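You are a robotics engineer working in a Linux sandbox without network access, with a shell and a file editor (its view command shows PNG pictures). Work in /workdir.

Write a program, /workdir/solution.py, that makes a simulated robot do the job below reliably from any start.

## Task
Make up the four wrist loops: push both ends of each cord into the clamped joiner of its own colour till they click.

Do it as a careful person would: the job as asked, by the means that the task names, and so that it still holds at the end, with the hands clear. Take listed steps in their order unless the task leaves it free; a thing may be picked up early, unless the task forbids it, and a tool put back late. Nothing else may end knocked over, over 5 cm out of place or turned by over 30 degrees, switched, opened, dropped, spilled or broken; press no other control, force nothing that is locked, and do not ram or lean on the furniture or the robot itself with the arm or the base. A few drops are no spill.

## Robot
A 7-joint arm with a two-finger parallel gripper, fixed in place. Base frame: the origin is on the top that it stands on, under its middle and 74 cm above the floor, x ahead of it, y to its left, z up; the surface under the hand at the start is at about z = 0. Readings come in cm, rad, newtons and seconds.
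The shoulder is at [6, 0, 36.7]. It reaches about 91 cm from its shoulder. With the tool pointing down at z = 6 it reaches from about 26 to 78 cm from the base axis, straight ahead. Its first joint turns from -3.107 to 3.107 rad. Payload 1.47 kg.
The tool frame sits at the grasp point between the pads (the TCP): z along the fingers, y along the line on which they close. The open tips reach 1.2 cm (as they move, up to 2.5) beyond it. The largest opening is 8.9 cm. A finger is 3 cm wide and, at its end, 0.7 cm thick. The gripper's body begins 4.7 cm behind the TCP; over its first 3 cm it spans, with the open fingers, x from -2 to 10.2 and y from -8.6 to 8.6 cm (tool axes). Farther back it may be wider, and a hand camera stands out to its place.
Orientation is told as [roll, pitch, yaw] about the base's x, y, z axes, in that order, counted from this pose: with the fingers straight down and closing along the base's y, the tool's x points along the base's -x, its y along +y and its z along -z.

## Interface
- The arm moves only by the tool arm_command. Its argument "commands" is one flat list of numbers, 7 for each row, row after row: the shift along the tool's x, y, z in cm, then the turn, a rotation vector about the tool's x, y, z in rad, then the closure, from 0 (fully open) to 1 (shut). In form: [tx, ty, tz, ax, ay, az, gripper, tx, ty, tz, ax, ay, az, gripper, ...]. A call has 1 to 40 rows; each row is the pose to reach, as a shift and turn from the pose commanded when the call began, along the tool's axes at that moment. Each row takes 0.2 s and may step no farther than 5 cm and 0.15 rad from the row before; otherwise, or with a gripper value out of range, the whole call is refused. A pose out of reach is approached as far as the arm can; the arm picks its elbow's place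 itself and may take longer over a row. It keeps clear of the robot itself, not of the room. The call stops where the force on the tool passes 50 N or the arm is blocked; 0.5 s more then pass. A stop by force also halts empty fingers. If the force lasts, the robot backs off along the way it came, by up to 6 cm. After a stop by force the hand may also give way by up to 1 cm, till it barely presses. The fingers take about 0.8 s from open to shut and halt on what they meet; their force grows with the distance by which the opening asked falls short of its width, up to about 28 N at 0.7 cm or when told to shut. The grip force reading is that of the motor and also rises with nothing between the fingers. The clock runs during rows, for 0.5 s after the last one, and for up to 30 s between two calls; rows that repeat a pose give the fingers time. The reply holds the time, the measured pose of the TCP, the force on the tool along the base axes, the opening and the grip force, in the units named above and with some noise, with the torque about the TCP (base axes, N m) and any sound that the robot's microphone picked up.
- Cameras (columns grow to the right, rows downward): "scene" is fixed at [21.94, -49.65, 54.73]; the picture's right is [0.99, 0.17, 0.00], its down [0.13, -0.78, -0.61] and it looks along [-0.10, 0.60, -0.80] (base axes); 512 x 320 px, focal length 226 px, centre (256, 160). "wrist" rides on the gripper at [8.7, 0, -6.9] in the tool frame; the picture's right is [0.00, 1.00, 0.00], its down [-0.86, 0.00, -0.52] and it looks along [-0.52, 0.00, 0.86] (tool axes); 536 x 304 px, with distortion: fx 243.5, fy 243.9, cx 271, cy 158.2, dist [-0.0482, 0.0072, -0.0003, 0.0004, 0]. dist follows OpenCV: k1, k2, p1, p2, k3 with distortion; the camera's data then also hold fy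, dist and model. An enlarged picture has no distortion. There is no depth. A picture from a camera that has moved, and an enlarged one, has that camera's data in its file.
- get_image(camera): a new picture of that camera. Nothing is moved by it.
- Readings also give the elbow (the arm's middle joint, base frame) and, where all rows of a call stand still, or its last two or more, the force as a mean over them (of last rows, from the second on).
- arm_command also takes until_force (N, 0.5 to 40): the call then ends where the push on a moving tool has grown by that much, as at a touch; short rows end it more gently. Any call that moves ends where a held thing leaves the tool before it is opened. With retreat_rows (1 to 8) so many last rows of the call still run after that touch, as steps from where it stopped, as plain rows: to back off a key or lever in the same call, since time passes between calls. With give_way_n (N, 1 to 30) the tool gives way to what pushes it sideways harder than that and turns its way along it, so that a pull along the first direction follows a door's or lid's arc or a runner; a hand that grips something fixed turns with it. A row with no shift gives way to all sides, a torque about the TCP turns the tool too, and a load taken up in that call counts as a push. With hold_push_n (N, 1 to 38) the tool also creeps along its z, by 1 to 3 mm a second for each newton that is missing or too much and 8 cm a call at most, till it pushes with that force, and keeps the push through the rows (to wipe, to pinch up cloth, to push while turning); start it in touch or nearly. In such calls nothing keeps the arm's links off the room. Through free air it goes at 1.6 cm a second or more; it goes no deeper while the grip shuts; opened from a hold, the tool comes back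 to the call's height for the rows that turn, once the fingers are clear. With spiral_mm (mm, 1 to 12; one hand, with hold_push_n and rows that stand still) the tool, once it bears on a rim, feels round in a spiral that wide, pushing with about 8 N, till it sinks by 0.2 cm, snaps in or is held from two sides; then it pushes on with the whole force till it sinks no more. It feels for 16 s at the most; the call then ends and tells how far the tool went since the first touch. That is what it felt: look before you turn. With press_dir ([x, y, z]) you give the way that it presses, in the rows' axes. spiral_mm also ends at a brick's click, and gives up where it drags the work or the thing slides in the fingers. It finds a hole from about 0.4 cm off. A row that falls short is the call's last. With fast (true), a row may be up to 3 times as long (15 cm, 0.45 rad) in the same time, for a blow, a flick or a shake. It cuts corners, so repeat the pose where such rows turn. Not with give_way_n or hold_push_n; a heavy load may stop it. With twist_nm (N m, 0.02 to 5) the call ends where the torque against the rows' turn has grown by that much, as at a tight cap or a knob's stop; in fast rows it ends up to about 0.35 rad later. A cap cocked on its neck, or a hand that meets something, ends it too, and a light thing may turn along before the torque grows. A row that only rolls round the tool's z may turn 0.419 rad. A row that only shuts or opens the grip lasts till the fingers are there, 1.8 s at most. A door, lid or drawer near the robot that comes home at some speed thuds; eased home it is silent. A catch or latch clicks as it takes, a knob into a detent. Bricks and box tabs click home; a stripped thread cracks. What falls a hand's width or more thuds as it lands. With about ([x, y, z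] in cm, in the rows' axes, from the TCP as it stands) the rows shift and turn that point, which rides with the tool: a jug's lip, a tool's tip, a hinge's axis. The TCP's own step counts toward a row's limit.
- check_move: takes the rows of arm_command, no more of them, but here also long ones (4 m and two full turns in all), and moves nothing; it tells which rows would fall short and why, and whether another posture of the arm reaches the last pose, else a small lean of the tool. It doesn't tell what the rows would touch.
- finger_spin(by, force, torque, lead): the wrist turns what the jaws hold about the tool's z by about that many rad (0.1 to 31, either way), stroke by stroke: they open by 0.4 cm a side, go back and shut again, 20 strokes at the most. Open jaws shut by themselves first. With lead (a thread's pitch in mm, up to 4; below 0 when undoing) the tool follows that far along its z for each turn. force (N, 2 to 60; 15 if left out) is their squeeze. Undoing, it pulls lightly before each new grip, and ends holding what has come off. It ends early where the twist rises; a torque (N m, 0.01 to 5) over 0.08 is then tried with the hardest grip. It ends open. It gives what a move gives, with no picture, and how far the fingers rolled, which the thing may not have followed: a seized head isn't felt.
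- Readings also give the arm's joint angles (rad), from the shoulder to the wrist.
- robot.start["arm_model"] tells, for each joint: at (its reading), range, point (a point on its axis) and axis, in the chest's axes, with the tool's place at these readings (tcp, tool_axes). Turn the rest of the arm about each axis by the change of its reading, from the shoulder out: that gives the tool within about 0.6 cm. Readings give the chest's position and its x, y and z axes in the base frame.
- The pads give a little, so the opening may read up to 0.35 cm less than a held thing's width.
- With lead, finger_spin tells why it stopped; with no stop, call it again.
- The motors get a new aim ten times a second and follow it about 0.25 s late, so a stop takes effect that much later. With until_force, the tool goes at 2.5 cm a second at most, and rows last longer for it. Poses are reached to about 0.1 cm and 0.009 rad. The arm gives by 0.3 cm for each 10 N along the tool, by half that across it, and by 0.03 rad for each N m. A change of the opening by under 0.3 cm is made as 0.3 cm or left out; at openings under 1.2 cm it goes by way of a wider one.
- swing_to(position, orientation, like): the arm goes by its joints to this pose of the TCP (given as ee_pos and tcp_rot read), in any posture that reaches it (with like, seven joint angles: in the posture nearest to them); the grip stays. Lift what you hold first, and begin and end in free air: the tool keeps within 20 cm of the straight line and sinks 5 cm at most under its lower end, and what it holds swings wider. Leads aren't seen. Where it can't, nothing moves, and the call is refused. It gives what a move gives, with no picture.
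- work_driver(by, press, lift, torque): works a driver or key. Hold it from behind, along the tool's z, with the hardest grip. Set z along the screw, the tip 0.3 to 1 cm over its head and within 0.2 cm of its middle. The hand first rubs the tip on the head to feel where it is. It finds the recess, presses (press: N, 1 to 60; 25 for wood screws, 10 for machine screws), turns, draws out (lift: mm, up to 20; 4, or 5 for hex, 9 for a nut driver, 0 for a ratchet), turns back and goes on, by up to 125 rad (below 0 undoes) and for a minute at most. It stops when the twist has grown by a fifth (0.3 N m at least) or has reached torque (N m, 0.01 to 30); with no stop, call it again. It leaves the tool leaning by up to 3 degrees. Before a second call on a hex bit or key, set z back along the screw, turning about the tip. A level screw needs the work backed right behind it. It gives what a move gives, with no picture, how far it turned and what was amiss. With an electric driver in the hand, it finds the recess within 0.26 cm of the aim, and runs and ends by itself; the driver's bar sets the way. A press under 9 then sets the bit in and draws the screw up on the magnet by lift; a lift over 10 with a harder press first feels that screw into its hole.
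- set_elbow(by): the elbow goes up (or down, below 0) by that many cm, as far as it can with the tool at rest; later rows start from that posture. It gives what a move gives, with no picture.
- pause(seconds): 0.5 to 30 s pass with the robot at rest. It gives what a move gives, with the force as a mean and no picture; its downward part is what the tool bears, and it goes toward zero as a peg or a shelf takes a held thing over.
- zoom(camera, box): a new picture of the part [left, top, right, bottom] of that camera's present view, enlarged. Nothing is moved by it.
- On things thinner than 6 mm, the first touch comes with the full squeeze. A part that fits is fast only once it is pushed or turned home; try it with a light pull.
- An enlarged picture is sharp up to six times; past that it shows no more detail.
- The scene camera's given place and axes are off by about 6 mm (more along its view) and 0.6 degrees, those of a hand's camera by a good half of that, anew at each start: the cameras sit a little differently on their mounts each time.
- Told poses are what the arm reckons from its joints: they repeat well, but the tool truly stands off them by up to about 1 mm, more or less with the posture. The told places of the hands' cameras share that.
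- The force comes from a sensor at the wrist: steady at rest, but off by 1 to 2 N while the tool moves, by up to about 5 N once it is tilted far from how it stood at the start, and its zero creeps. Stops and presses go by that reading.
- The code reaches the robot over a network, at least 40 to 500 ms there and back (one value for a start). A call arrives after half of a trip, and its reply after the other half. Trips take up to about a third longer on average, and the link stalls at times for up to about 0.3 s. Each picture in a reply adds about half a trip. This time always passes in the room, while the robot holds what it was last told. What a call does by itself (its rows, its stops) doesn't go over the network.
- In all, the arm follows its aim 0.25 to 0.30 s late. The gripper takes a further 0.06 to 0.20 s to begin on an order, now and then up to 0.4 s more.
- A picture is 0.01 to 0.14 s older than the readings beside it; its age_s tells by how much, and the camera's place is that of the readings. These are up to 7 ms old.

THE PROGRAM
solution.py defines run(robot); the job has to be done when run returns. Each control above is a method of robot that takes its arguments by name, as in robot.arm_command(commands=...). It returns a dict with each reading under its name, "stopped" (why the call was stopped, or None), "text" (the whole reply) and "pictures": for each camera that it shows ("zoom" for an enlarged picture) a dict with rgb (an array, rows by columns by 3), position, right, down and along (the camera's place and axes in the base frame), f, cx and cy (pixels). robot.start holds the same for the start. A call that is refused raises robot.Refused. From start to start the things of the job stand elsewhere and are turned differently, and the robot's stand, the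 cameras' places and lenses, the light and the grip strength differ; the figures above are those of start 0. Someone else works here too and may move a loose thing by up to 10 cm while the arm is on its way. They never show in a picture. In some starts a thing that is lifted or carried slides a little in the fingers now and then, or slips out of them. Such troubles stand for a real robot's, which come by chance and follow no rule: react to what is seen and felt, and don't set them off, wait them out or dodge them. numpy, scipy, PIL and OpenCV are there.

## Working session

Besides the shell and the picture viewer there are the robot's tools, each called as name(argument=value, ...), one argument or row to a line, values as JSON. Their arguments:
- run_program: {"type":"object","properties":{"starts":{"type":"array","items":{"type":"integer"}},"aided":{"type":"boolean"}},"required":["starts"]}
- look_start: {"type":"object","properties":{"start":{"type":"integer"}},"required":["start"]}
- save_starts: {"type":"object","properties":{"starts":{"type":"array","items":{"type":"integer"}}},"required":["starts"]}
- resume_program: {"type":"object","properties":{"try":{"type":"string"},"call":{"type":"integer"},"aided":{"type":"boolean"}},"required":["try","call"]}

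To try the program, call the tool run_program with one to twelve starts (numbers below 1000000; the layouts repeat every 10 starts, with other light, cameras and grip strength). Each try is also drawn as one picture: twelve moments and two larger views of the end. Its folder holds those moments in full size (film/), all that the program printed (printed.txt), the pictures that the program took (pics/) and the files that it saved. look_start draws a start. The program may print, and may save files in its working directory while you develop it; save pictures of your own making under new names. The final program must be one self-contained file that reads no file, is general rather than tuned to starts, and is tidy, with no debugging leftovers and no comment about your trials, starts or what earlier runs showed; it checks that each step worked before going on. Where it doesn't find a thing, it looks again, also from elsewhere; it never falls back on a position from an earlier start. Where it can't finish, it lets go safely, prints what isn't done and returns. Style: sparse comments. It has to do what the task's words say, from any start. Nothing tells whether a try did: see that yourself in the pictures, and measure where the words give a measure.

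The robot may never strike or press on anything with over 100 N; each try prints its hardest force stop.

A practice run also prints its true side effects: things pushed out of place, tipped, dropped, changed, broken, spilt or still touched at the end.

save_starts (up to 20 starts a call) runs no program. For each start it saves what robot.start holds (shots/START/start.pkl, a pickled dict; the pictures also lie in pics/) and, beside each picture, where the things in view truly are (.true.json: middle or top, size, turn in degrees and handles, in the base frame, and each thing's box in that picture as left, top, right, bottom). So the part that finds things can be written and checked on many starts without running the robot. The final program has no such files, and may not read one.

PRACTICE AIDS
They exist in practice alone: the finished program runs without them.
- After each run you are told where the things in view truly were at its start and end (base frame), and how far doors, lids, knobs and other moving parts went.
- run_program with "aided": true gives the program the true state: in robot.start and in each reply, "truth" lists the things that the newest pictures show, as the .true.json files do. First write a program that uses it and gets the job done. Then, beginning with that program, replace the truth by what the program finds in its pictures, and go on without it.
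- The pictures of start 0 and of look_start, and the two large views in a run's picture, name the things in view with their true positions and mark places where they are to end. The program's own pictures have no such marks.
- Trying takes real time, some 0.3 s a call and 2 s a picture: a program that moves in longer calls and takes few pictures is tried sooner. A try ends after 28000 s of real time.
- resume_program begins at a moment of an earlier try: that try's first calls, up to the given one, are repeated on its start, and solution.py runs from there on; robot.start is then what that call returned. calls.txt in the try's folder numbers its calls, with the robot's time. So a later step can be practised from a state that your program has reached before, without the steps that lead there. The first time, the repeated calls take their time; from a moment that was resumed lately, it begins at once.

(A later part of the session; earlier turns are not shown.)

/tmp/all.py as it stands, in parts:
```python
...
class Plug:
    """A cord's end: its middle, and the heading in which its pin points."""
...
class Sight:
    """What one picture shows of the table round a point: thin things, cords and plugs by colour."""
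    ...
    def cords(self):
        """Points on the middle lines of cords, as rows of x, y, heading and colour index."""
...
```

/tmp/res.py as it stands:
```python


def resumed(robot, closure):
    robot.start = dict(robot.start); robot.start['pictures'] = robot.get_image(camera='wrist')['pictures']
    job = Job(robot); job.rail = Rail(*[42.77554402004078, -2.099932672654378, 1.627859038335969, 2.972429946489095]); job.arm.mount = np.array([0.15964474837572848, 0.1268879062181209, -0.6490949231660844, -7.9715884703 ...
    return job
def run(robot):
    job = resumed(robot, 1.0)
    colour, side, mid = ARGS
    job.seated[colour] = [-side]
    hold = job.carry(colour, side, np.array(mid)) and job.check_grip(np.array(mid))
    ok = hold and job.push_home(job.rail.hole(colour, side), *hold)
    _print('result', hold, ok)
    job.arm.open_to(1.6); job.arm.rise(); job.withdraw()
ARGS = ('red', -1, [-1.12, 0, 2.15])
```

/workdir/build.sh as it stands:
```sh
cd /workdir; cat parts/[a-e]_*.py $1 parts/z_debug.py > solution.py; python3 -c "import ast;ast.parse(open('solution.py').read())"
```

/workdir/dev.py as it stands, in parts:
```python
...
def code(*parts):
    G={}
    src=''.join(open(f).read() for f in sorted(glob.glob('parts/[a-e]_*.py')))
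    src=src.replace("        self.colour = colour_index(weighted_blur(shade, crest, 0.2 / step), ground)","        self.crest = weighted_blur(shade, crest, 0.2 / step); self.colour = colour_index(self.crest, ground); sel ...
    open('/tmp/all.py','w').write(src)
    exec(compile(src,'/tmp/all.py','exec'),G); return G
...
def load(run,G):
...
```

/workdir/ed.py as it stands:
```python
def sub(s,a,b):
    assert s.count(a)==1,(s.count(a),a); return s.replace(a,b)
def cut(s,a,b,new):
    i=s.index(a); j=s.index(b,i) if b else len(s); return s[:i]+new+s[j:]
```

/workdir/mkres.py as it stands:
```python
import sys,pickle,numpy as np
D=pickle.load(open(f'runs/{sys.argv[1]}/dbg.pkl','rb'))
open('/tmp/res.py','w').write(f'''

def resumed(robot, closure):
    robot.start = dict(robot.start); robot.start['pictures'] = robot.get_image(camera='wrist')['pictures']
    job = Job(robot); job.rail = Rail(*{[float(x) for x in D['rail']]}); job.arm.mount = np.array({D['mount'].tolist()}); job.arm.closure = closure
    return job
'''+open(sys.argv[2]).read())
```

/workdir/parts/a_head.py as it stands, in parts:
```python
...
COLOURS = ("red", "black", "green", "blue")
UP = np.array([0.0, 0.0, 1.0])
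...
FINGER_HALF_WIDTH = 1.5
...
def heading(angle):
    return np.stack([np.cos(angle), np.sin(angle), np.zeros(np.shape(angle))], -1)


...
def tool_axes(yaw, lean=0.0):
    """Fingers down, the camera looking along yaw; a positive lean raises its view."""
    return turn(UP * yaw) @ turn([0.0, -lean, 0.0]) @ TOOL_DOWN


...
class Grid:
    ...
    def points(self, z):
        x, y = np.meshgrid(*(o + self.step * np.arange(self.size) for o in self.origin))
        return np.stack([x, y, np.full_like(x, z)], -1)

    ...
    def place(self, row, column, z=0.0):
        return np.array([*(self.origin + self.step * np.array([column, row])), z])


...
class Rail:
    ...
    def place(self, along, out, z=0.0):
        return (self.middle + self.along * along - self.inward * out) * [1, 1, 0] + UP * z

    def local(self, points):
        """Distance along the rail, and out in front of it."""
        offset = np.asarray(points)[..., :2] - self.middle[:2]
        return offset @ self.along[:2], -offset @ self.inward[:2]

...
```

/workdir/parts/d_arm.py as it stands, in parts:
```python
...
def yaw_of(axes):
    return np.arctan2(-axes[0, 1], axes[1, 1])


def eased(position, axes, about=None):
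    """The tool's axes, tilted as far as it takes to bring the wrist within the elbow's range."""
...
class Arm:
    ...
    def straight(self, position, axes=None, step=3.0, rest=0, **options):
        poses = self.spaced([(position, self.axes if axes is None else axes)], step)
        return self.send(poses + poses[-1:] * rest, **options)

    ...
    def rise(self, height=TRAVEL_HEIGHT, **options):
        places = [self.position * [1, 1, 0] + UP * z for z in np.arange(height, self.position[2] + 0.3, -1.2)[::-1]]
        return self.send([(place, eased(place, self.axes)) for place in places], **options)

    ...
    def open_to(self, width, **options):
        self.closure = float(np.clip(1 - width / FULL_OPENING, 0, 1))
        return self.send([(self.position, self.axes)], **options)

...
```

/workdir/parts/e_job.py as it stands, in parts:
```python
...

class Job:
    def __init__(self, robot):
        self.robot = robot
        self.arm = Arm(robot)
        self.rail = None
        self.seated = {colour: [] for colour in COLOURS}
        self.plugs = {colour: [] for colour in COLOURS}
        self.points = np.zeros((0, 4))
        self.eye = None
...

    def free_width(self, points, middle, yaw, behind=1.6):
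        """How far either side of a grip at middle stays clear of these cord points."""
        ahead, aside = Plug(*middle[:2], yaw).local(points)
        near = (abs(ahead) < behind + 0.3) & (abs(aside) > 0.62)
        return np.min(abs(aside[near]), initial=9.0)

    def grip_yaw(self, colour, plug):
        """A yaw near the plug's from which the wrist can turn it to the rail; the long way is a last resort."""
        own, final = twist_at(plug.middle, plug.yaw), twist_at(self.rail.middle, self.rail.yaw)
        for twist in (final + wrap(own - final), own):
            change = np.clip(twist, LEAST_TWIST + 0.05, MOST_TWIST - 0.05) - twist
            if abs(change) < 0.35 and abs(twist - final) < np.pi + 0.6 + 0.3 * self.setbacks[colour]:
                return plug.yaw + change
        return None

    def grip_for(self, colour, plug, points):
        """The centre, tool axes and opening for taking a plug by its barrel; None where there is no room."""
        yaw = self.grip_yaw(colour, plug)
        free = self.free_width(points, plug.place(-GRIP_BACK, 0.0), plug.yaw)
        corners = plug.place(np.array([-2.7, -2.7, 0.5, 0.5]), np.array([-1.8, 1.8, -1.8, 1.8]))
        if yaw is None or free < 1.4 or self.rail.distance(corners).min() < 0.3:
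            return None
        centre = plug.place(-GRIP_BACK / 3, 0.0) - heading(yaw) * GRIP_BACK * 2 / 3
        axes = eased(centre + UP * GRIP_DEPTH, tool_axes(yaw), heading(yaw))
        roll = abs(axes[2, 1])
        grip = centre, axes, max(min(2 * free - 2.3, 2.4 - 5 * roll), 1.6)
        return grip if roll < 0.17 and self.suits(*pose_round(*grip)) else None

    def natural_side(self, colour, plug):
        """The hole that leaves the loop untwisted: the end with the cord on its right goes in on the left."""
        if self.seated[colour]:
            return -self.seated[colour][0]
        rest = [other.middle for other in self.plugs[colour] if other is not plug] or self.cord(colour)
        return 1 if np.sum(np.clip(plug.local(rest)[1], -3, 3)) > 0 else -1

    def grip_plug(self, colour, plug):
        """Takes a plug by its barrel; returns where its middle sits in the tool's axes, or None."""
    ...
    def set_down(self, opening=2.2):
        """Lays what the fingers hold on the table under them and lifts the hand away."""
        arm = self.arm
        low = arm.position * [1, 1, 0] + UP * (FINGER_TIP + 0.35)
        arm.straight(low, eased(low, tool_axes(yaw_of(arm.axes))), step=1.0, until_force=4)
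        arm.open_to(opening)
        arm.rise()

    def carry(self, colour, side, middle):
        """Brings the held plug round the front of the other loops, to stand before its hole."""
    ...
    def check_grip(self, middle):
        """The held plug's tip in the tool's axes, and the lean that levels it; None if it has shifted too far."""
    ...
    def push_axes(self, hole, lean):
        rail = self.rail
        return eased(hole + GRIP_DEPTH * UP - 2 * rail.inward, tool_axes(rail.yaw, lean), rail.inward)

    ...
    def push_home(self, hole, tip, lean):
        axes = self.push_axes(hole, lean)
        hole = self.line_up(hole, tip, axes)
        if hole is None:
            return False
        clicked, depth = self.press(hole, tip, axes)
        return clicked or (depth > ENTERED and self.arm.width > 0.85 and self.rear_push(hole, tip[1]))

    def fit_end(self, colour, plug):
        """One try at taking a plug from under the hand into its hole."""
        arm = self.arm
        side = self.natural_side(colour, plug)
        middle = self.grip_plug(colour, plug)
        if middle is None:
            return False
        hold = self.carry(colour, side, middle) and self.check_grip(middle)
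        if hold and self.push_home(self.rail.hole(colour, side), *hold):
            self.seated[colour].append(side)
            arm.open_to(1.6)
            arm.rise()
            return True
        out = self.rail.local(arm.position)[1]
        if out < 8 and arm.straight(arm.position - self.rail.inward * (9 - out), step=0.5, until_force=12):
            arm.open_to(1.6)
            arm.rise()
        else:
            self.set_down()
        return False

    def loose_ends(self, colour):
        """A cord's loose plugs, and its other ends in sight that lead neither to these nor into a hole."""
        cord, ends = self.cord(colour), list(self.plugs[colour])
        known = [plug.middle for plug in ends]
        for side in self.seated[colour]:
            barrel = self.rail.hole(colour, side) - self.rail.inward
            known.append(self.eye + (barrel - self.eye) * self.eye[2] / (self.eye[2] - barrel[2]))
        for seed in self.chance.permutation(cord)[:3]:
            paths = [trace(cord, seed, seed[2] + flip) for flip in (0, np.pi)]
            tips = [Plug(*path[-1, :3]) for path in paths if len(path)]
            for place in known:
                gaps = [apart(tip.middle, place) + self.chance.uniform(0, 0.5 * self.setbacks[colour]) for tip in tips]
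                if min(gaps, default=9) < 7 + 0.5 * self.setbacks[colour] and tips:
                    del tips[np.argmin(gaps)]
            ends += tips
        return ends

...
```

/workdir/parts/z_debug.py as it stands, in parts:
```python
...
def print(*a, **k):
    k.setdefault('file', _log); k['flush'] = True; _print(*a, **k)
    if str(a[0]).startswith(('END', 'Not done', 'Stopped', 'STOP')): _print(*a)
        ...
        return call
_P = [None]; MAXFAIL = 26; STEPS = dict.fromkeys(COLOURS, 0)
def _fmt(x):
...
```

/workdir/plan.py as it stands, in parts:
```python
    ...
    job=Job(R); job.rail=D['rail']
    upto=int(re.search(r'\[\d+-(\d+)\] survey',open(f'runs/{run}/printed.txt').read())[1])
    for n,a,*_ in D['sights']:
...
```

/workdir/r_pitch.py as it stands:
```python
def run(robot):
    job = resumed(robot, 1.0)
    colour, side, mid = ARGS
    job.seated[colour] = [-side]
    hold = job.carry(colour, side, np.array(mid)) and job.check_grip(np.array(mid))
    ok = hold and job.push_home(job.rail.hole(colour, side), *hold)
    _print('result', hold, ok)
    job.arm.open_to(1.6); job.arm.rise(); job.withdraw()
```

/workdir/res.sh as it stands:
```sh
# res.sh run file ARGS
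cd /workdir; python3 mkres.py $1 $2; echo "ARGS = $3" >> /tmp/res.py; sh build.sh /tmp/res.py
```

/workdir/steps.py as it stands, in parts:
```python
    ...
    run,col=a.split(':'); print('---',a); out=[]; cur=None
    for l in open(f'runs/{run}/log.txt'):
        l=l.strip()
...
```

resume_program(
  try="023_start47",
  call=212,
  aided=true,
)

```text
start 47: the program ran to its end; ended at 365 s after 25 calls; force stops 0; side effects: none; picture: runs/024_start47/film.png
truly, at the start (base frame, cm): red loop cord middle [65.3, -29.3, 0.2]; red cord end middle [58.7, -21.9, 0.5], turned 28.0 degrees; red cord end middle [62.6, -19.8, 0.5], turned 28.0 degrees; black loop cord middle [17.9, -16.7, 0.3]; black cord end middle [14.3, -7.5, 0.5], turned 9.0 degrees; black cord end middle [18.6, -6.8, 0.5], turned 9.0 degrees; green loop cord middle [78.4, -12.3, 0.3]; green cord end middle [74.0, -3.4, 0.5], turned 14.0 degrees; green cord end middle [78.3, -2.4, 0.5], turned 14.0 degrees; blue loop cord middle [21.2, -8.6, 0.4]; blue cord end middle [15.6, -1.0, 0.5], turned 33.0 degrees; blue cord end middle [19.3, 1.4, 0.5], turned 33.0 degrees; wrist loop card middle [42.2, 16.2, 9.0], turned 1.0 degrees
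truly, at the end (base frame, cm): red loop cord middle [31.3, -12.9, 1.6]; red cord end middle [30.2, -3.5, 3.0], turned 3.0 degrees; red cord end middle [32.9, -3.3, 2.9], turned 5.0 degrees; black loop cord middle [17.9, -16.7, 0.3]; black cord end middle [14.3, -7.5, 0.5], turned 9.0 degrees; black cord end middle [18.6, -6.8, 0.5], turned 9.0 degrees; green loop cord middle [78.4, -12.3, 0.3]; green cord end middle [74.0, -3.4, 0.5], turned 14.0 degrees; green cord end middle [78.3, -2.4, 0.5], turned 14.0 degrees; blue loop cord middle [21.2, -8.6, 0.4]; blue cord end middle [15.6, -1.0, 0.5], turned 33.0 degrees; blue cord end middle [19.3, 1.4, 0.5], turned 33.0 degrees; wrist loop card middle [42.2, 16.2, 9.0], turned 1.0 degrees
result (array([-2.87,  0.09,  2.42]), np.float64(0.23541122050497987)) True
END t 364.9 calls 25 pics 3 real 64 failures {'red': 0, 'black': 0, 'green': 0, 'blue': 0}
```

```bash
cd /workdir && cut -c1-200 runs/024_start47/trace.txt | sed 's/straight<//'; sh res.sh 023_start42 r_pitch.py "('green', 1, [-1.14, 0, 2.18])"
```

```text
1 get_image resumed<run<run taken 
2 329.1 rise<carry<g [35.55, -7.59, 9.55] [0.0, -0.003, 1.239] F [0.1, 0.4, -1.1] w 1.05 25.8 q [-0.29, 0.06, 0.04, 2.83, 0.0, 0.24, 1.65] e [13.0, -2.0, 66.0]  
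3 334.3 glide<carry<g [30.51, -10.78, 5.15] [-0.005, -0.002, 1.625] F [-0.1, 0.6, -0.8] w 1.05 25.6 q [-0.41, 0.22, 0.02, 2.93, 0.08, -0.01, 1.04] e [17.0, -5.0, 64.0]  
4 zoom close_up<check_grip<g 3.75 times; it has an f, cx and cy of its own 
5 336.9 line_up<g [30.49, -7.94, 4.67] [-0.002, -0.235, 1.629] F [-0.3, 0.6, -1.2] w 1.05 25.8 q [-1.12, 0.3, 0.62, 2.87, 0.16, 0.15, 0.85] e [14.0, -10.0, 63.0]  
6 zoom close_up<line_up<g 5.89 times; it has an f, cx and cy of its own 
7 338.9 line_up<g [30.37, -6.43, 4.66] [-0.002, -0.235, 1.629] F [-0.2, 1.1, -1.3] w 1.05 25.7 q [-1.1, 0.3, 0.66, 2.89, 0.18, 0.12, 0.88] e [15.0, -10.0, 63.0]  
8 340.3 press<g [30.37, -6.44, 4.65] [-0.002, -0.235, 1.629] F [-0.21, 0.91, -1.23] w 1.05 26.8 q [-1.1, 0.3, 0.66, 2.89, 0.18, 0.12, 0.88] e [15.0, -10.0, 63.0]  
9 341.7 press<g [30.34, -6.3, 4.65] [-0.002, -0.235, 1.629] F [-0.33, 0.74, -1.27] w 1.05 25.6 q [-1.09, 0.3, 0.66, 2.9, 0.19, 0.12, 0.88] e [15.0, -10.0, 63.0]  
10 343.0 press<g [30.29, -6.05, 4.66] [-0.002, -0.235, 1.629] F [-0.28, 0.62, -1.3] w 1.05 26.1 q [-1.09, 0.3, 0.66, 2.9, 0.19, 0.11, 0.88] e [15.0, -10.0, 63.0]  
11 344.4 press<g [30.31, -5.93, 4.67] [-0.002, -0.233, 1.629] F [-0.32, -0.24, -1.33] w 1.05 25.5 q [-1.09, 0.3, 0.67, 2.9, 0.19, 0.11, 0.89] e [15.0, -10.0, 63.0]  
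12 345.7 press<g [30.36, -5.87, 4.68] [-0.002, -0.233, 1.629] F [-0.02, -1.86, -1.53] w 1.05 25.6 q [-1.09, 0.3, 0.67, 2.9, 0.19, 0.11, 0.89] e [15.0, -10.0, 63.0]  
13 347.1 press<g [30.36, -5.8, 4.68] [0.004, -0.234, 1.625] F [-1.77, -6.09, -2.56] w 1.05 25.4 q [-1.08, 0.3, 0.66, 2.9, 0.19, 0.12, 0.9] e [15.0, -10.0, 64.0]  
14 348.4 press<g [30.31, -5.71, 4.66] [0.002, -0.232, 1.623] F [-1.06, -7.07, -2.36] w 1.05 25.6 q [-1.07, 0.3, 0.66, 2.9, 0.2, 0.11, 0.9] e [15.0, -9.0, 64.0]  
15 349.8 press<g [30.32, -5.51, 4.66] [0.002, -0.234, 1.623] F [-1.28, -6.67, -0.29] w 1.05 25.6 q [-1.08, 0.3, 0.67, 2.91, 0.2, 0.11, 0.9] e [15.0, -10.0, 64.0]  
16 351.2 press<g [30.31, -5.48, 4.68] [-0.004, -0.23, 1.628] F [-1.21, -10.67, -5.57] w 1.05 26.1 q [-1.08, 0.3, 0.68, 2.91, 0.2, 0.1, 0.9] e [15.0, -10.0, 63.0]  
17 352.5 press<g [30.28, -5.42, 4.66] [-0.003, -0.232, 1.628] F [-2.14, -12.68, -1.95] w 1.05 26.0 q [-1.08, 0.3, 0.68, 2.91, 0.2, 0.1, 0.9] e [15.0, -10.0, 64.0]  
18 353.9 press<g [30.27, -5.39, 4.66] [-0.003, -0.232, 1.626] F [-1.64, -15.61, -3.84] w 1.05 26.3 q [-1.08, 0.3, 0.68, 2.91, 0.2, 0.1, 0.9] e [15.0, -10.0, 64.0]  
19 355.2 press<g [30.28, -5.02, 4.64] [0.005, -0.234, 1.629] F [-0.68, -13.18, -3.11] w 1.05 25.6 q [-1.06, 0.3, 0.68, 2.91, 0.21, 0.1, 0.91] e [15.0, -9.0, 64.0] snap 
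20 356.4 press<g [30.28, -5.02, 4.64] [0.004, -0.234, 1.63] F [0.5, -0.1, -0.9] w 1.05 26.3 q [-1.06, 0.3, 0.68, 2.91, 0.21, 0.1, 0.91] e [15.0, -9.0, 64.0]  
21 357.6 open_to<run<run [30.27, -5.05, 4.62] [0.006, -0.236, 1.63] F [-0.47, 0.49, -0.89] w 1.55 0.0 q [-1.06, 0.3, 0.68, 2.91, 0.2, 0.1, 0.91] e [15.0, -9.0, 64.0]  
22 359.2 rise<run<run [30.25, -5.03, 9.46] [0.002, -0.23, 1.63] F [-0.2, 0.6, -1.2] w 1.6 0.0 q [-1.4, -0.07, 1.17, 2.91, 0.74, 0.43, 0.58] e [11.0, 1.0, 66.0]  
23 361.5 swing<travel<go [38.04, -13.12, 15.47] [-0.004, -0.101, 1.632] F [-0.4, 0.7, -1.1] w 1.6 0.0 q [-0.54, -0.03, 0.12, 2.65, 0.17, 0.58, 0.94] e [10.0, -2.0, 66.0]  
24 363.6 swing<travel<go [42.28, -21.12, 19.97] [0.004, 0.0, 1.623] F [-0.3, 0.6, -1.4] w 1.6 0.1 q [-0.58, 0.04, 0.06, 2.4, -0.0, 0.71, 1.0] e [12.0, -3.0, 66.0]  
25 364.9 travel<go<withdraw [42.28, -21.12, 19.97] [0.004, 0.0, 1.623] F [-0.27, 0.69, -1.28] w 1.6 0.1 q [-0.58, 0.04, 0.06, 2.4, -0.0, 0.71, 1.0] e [12.0, -3.0, 66.0]  
```

resume_program(
  try="023_start42",
  call=531,
  aided=true,
)

```text
start 42: the program ran to its end; ended at 870 s after 25 calls; force stops 0; side effects: none; picture: runs/025_start42/film.png
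truly, at the start (base frame, cm): red loop cord middle [61.6, -16.3, 0.3]; red cord end middle [64.8, -6.9, 0.5], turned -32.0 degrees; red cord end middle [68.6, -9.3, 0.5], turned -32.0 degrees; black loop cord middle [8.8, -24.5, 0.3]; black cord end middle [11.3, -14.8, 0.5], turned -27.0 degrees; black cord end middle [15.2, -16.8, 0.5], turned -27.0 degrees; green loop cord middle [77.8, -8.7, 0.3]; green cord end middle [75.0, 0.8, 0.5], turned 4.0 degrees; green cord end middle [79.4, 1.1, 0.5], turned 4.0 degrees; blue loop cord middle [35.7, -18.3, 0.3]; blue cord end middle [35.7, -8.4, 0.5], turned 13.0 degrees; wrist loop card middle [44.4, 14.5, 9.0], turned 6.0 degrees
truly, at the end (base frame, cm): red loop cord middle [33.3, -13.4, 1.6]; red cord end middle [31.1, -4.0, 2.9], turned 4.0 degrees; red cord end middle [33.8, -3.8, 3.0], turned 4.0 degrees; black loop cord middle [40.9, -12.9, 1.6]; black cord end middle [41.3, -3.2, 3.0], turned 4.0 degrees; green loop cord middle [47.3, -12.4, 1.5]; green cord end middle [48.9, -2.9, 2.9], turned 4.0 degrees; blue loop cord middle [55.7, -11.9, 1.6]; blue cord end middle [53.9, -2.4, 3.0], turned 4.0 degrees; blue cord end middle [56.5, -2.2, 3.0], turned 4.0 degrees; wrist loop card middle [44.4, 14.5, 9.0], turned 6.0 degrees
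result (array([-2.89,  0.11,  2.54]), np.float64(0.31380114373687507)) True
END t 870.0 calls 25 pics 3 real 77 failures {'red': 0, 'black': 0, 'green': 0, 'blue': 0}
```

```bash
cd /workdir && python3 - <<'EOF'
from ed import *
s=open('parts/e_job.py').read()
s=cut(s,"    def fit_end(","    def loose_ends(",'''    def let_go(self, hole):
        arm = self.arm
        arm.open_to(1.6)
        arm.straight(arm.position + UP * 1.5, self.push_axes(hole + UP * 1.5, 0.0))
        arm.rise()

    def fit_end(self, colour, plug):
        """One try at taking a plug from under the hand into its hole."""
        arm = self.arm
        side = self.natural_side(colour, plug)
        hole = self.rail.hole(colour, side)
        middle = self.grip_plug(colour, plug)
        if middle is None:
            return False
        hold = self.carry(colour, side, middle) and self.check_grip(middle)
        if hold and self.push_home(hole, *hold):
            self.seated[colour].append(side)
            self.let_go(hole)
            return True
        out = self.rail.local(arm.position)[1]
        if out < 8 and arm.straight(arm.position - self.rail.inward * (9 - out), step=0.5, until_force=12):
            self.let_go(hole)
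        else:
            self.set_down()
        return False

''')
s=sub(s,'''    def let_go(self, hole):
        arm = self.arm
        arm.open_to(1.6)
        arm.straight(arm.position + UP * 1.5, self.push_axes(hole + UP * 1.5, 0.0))
''','''    def let_go(self):
        arm = self.arm
        clear = arm.position + UP * 1.5
        arm.open_to(1.6)
        arm.straight(clear, eased(clear, tool_axes(yaw_of(arm.axes)), heading(yaw_of(arm.axes))))
''').replace("self.let_go(hole)","self.let_go()")
open('parts/e_job.py','w').write(s)
EOF
cut -c1-200 runs/025_start42/trace.txt | sed 's/straight<//' | sed -n '5p;16,22p'; ls -la runs/023*/dbg.pkl | wc -l; python3 plan.py 3 023_start42:490:910 | cut -c1-100
```

```text
5 zoom close_up<check_grip<g 3.65 times; it has an f, cx and cy of its own 
16 857.5 press<g [48.98, -4.92, 4.48] [0.003, -0.314, 1.63] F [0.15, -4.06, -0.2] w 1.01 28.1 q [-0.67, 0.59, 0.44, 2.28, 0.13, 0.44, 1.09] e [23.0, -11.0, 58.0]  
17 858.8 press<g [49.01, -4.82, 4.5] [0.003, -0.311, 1.635] F [0.11, -5.12, -0.02] w 1.01 28.5 q [-0.67, 0.59, 0.43, 2.28, 0.13, 0.43, 1.1] e [23.0, -11.0, 58.0]  
18 860.1 press<g [49.0, -4.78, 4.51] [0.003, -0.307, 1.632] F [0.84, -6.44, -0.79] w 1.01 27.7 q [-0.66, 0.59, 0.43, 2.28, 0.13, 0.43, 1.1] e [23.0, -11.0, 58.0]  
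19 861.5 press<g [49.0, -4.7, 4.48] [0.0, -0.313, 1.637] F [0.08, -7.97, 0.96] w 1.01 28.3 q [-0.67, 0.59, 0.44, 2.28, 0.13, 0.43, 1.09] e [23.0, -11.0, 58.0]  
20 862.8 press<g [48.99, -4.45, 4.5] [0.001, -0.313, 1.635] F [0.38, -7.83, -0.84] w 1.01 28.1 q [-0.66, 0.59, 0.44, 2.28, 0.13, 0.43, 1.1] e [23.0, -11.0, 58.0] snap 
21 864.0 press<g [48.99, -4.45, 4.5] [0.001, -0.313, 1.635] F [0.7, -0.6, 0.3] w 1.01 27.6 q [-0.66, 0.59, 0.44, 2.28, 0.13, 0.43, 1.1] e [23.0, -11.0, 58.0]  
22 865.6 open_to<run<run [49.03, -4.42, 4.51] [0.0, -0.313, 1.635] F [1.85, 0.58, 0.41] w 1.56 0.1 q [-0.66, 0.59, 0.44, 2.28, 0.14, 0.43, 1.1] e [23.0, -11.0, 58.0]  
10
42:493 green green 66 0.6s [(array([50.25, -9.09,  0.  ]), np.float64(11.194673991195405), array([ 6
42:578 green green 66 0.6s [(array([48.82, -8.62,  0.  ]), np.float64(5.042037399607249), array([ 62
42:672 green green 38 0.3s [(array([48.96, -7.97,  0.  ]), np.float64(8.241491500531332), array([ 62
42:727 green green 30 0.3s [(array([ 49.66, -18.72,   0.  ]), np.float64(6.869255755339758), array([
42:752 green green 0 0.0s []
42:756 green green 29 0.2s [(array([ 48.06, -17.15,   0.  ]), np.float64(8.11310732761492), array([ 
42:777 green green 0 0.0s []
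42:795 green green 1 0.0s [(array([51.39, -7.39,  0.  ]), np.float64(9.02501875558962), array([47.39
42:798 green green 2 0.0s [(array([50.67, -8.94,  0.  ]), np.float64(2.1321933269500732), array([48.
42:805 green green 2 0.0s [(array([52.04, -7.56,  0.  ]), np.float64(9.083936039601461), array([50.0
42:822 green green 6 0.1s [(array([ 55.72, -10.21,   0.  ]), np.float64(5.757132681208201), array([ 
```

View /workdir/pics/m.png

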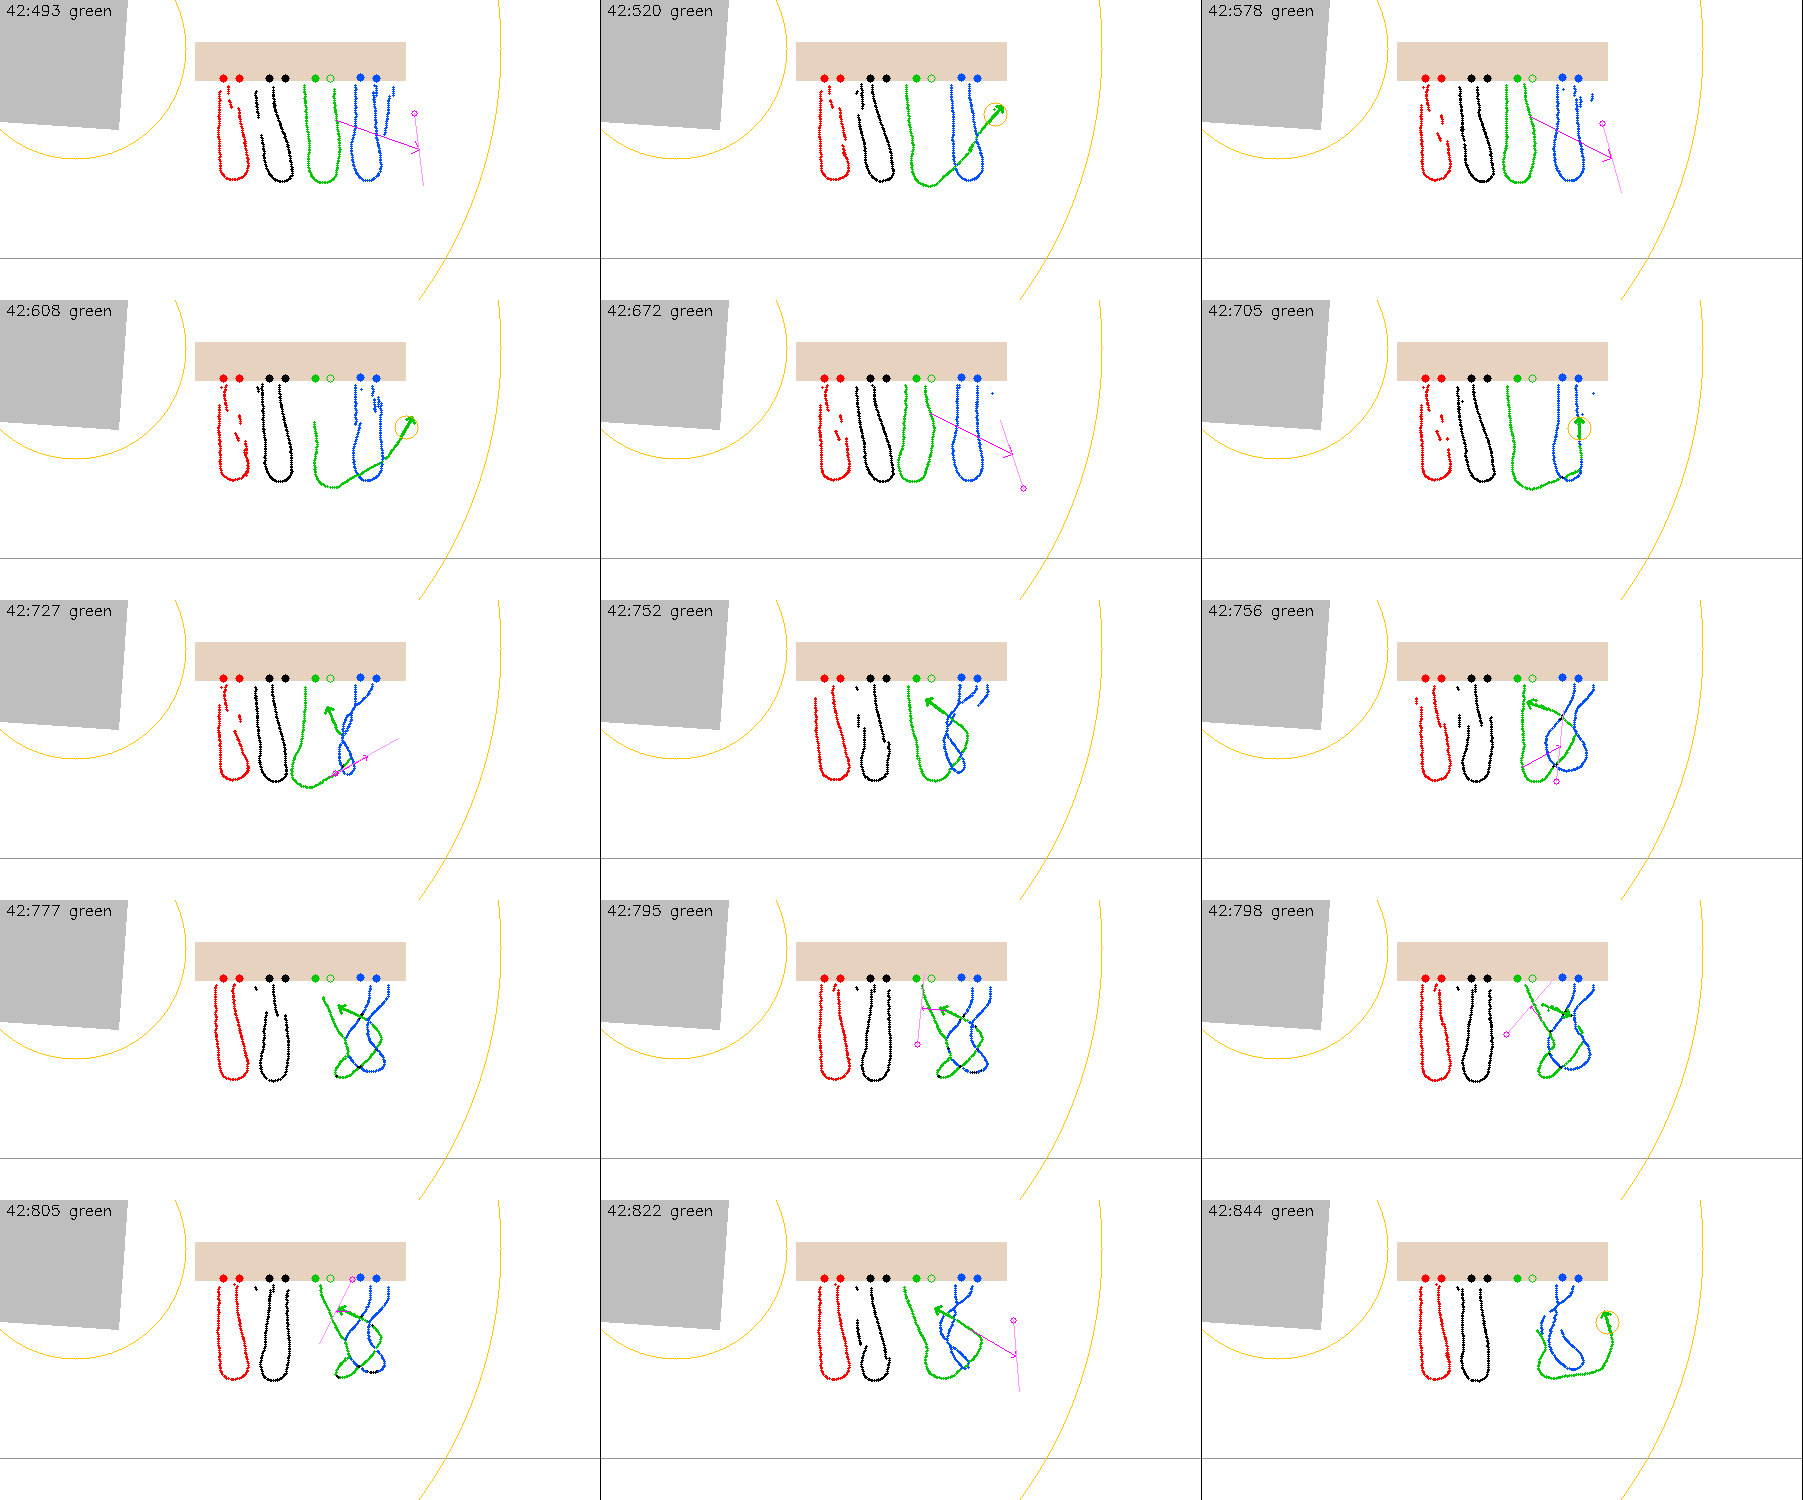

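```bash
cd /workdir && python3 - <<'EOF'
from ed import *
s=open('parts/e_job.py').read()
s=cut(s,"    def free_width(","    def grip_yaw(","")
s=sub(s,"class Job:",'''def free_width(colour, points, middle, yaw):
    """How far either side of a grip on a cord stays clear of these cord points."""
    ahead, aside = Plug(*middle[:2], yaw).local(points)
    near, between = abs(ahead) < FINGER_HALF_WIDTH + 0.4, abs(aside) < 0.62
    if np.sum(near & between & (points[:, 3] != COLOURS.index(colour))) > 5:
        return 0.0
    return np.min(abs(aside[near & ~between]), initial=9.0)


class Job:''')
s=s.replace("self.free_width(","free_width(colour, ")
open('parts/e_job.py','w').write(s)
EOF
cat > t_tmp.py <<'EOF'
from dev import *
import re
G=code(); globals().update(G)
N=[]
for f in sorted(glob.glob('runs/02[13]_*/dbg.pkl')):
    run=f.split('/')[1]; D=load(run,G)
    def cnt(c,pts,p):
        a,b=Plug(*p.place(-1.1,0.)[:2],p.yaw).local(pts); return int(np.sum((abs(a)<1.9)&(abs(b)<.62)&(pts[:,3]!=COLOURS.index(c))))
    for n,c,pts,pl,*_ in D['states']:
        for p in pl[c]:
            k=cnt(c,pts,Plug(*p)); N.append(k)
            if k>2: print(run,n,c,'far',k)
    for l in open((glob.glob(f'runs/{run}/log.txt')+[f'runs/{run}/printed.txt'])[0]):
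        m=re.match(r'\[(\d+)-\d+\] grip_plug \((\w+) Plug\((.*?)\)',l)
        if m:
            v=D['views'][int(m[1])+1]; x,y,w=map(float,m[3].split()); k=cnt(m[2],Sight(v,D['rail'],*v.args).cords(),Plug(x,y,np.radians(w))); N.append(k)
            if k>2: print(run,m[1],m[2],'near',k)
print(np.bincount(N))
EOF
python3 t_tmp.py
```

```text
023_start41 205 blue far 5
023_start42 705 green far 5
023_start42 752 green far 4
023_start42 777 green far 4
023_start42 805 green far 3
023_start42 822 green far 8
023_start42 708 green near 6
023_start43 328 black far 3
023_start44 191 red far 6
023_start44 551 blue far 5
023_start44 559 blue far 4
023_start44 567 blue far 5
023_start44 554 blue near 3
023_start44 562 blue near 5
023_start45 697 green far 5
023_start45 700 green far 3
023_start45 703 green far 3
023_start47 284 blue far 12
[550   6   4   5   3   6   2   0   1   0   0   0   1]
```

```bash
cd /workdir && sed -i 's/COLOURS.index(colour))) > 5:/COLOURS.index(colour))) > 4:/' parts/e_job.py && sed -i 's/MAXFAIL = 26/MAXFAIL = 40/' parts/z_debug.py && sh build.sh parts/x_faults.py && awk 'length>120' parts/[a-e]_*.py
```

```text
(no output)
```

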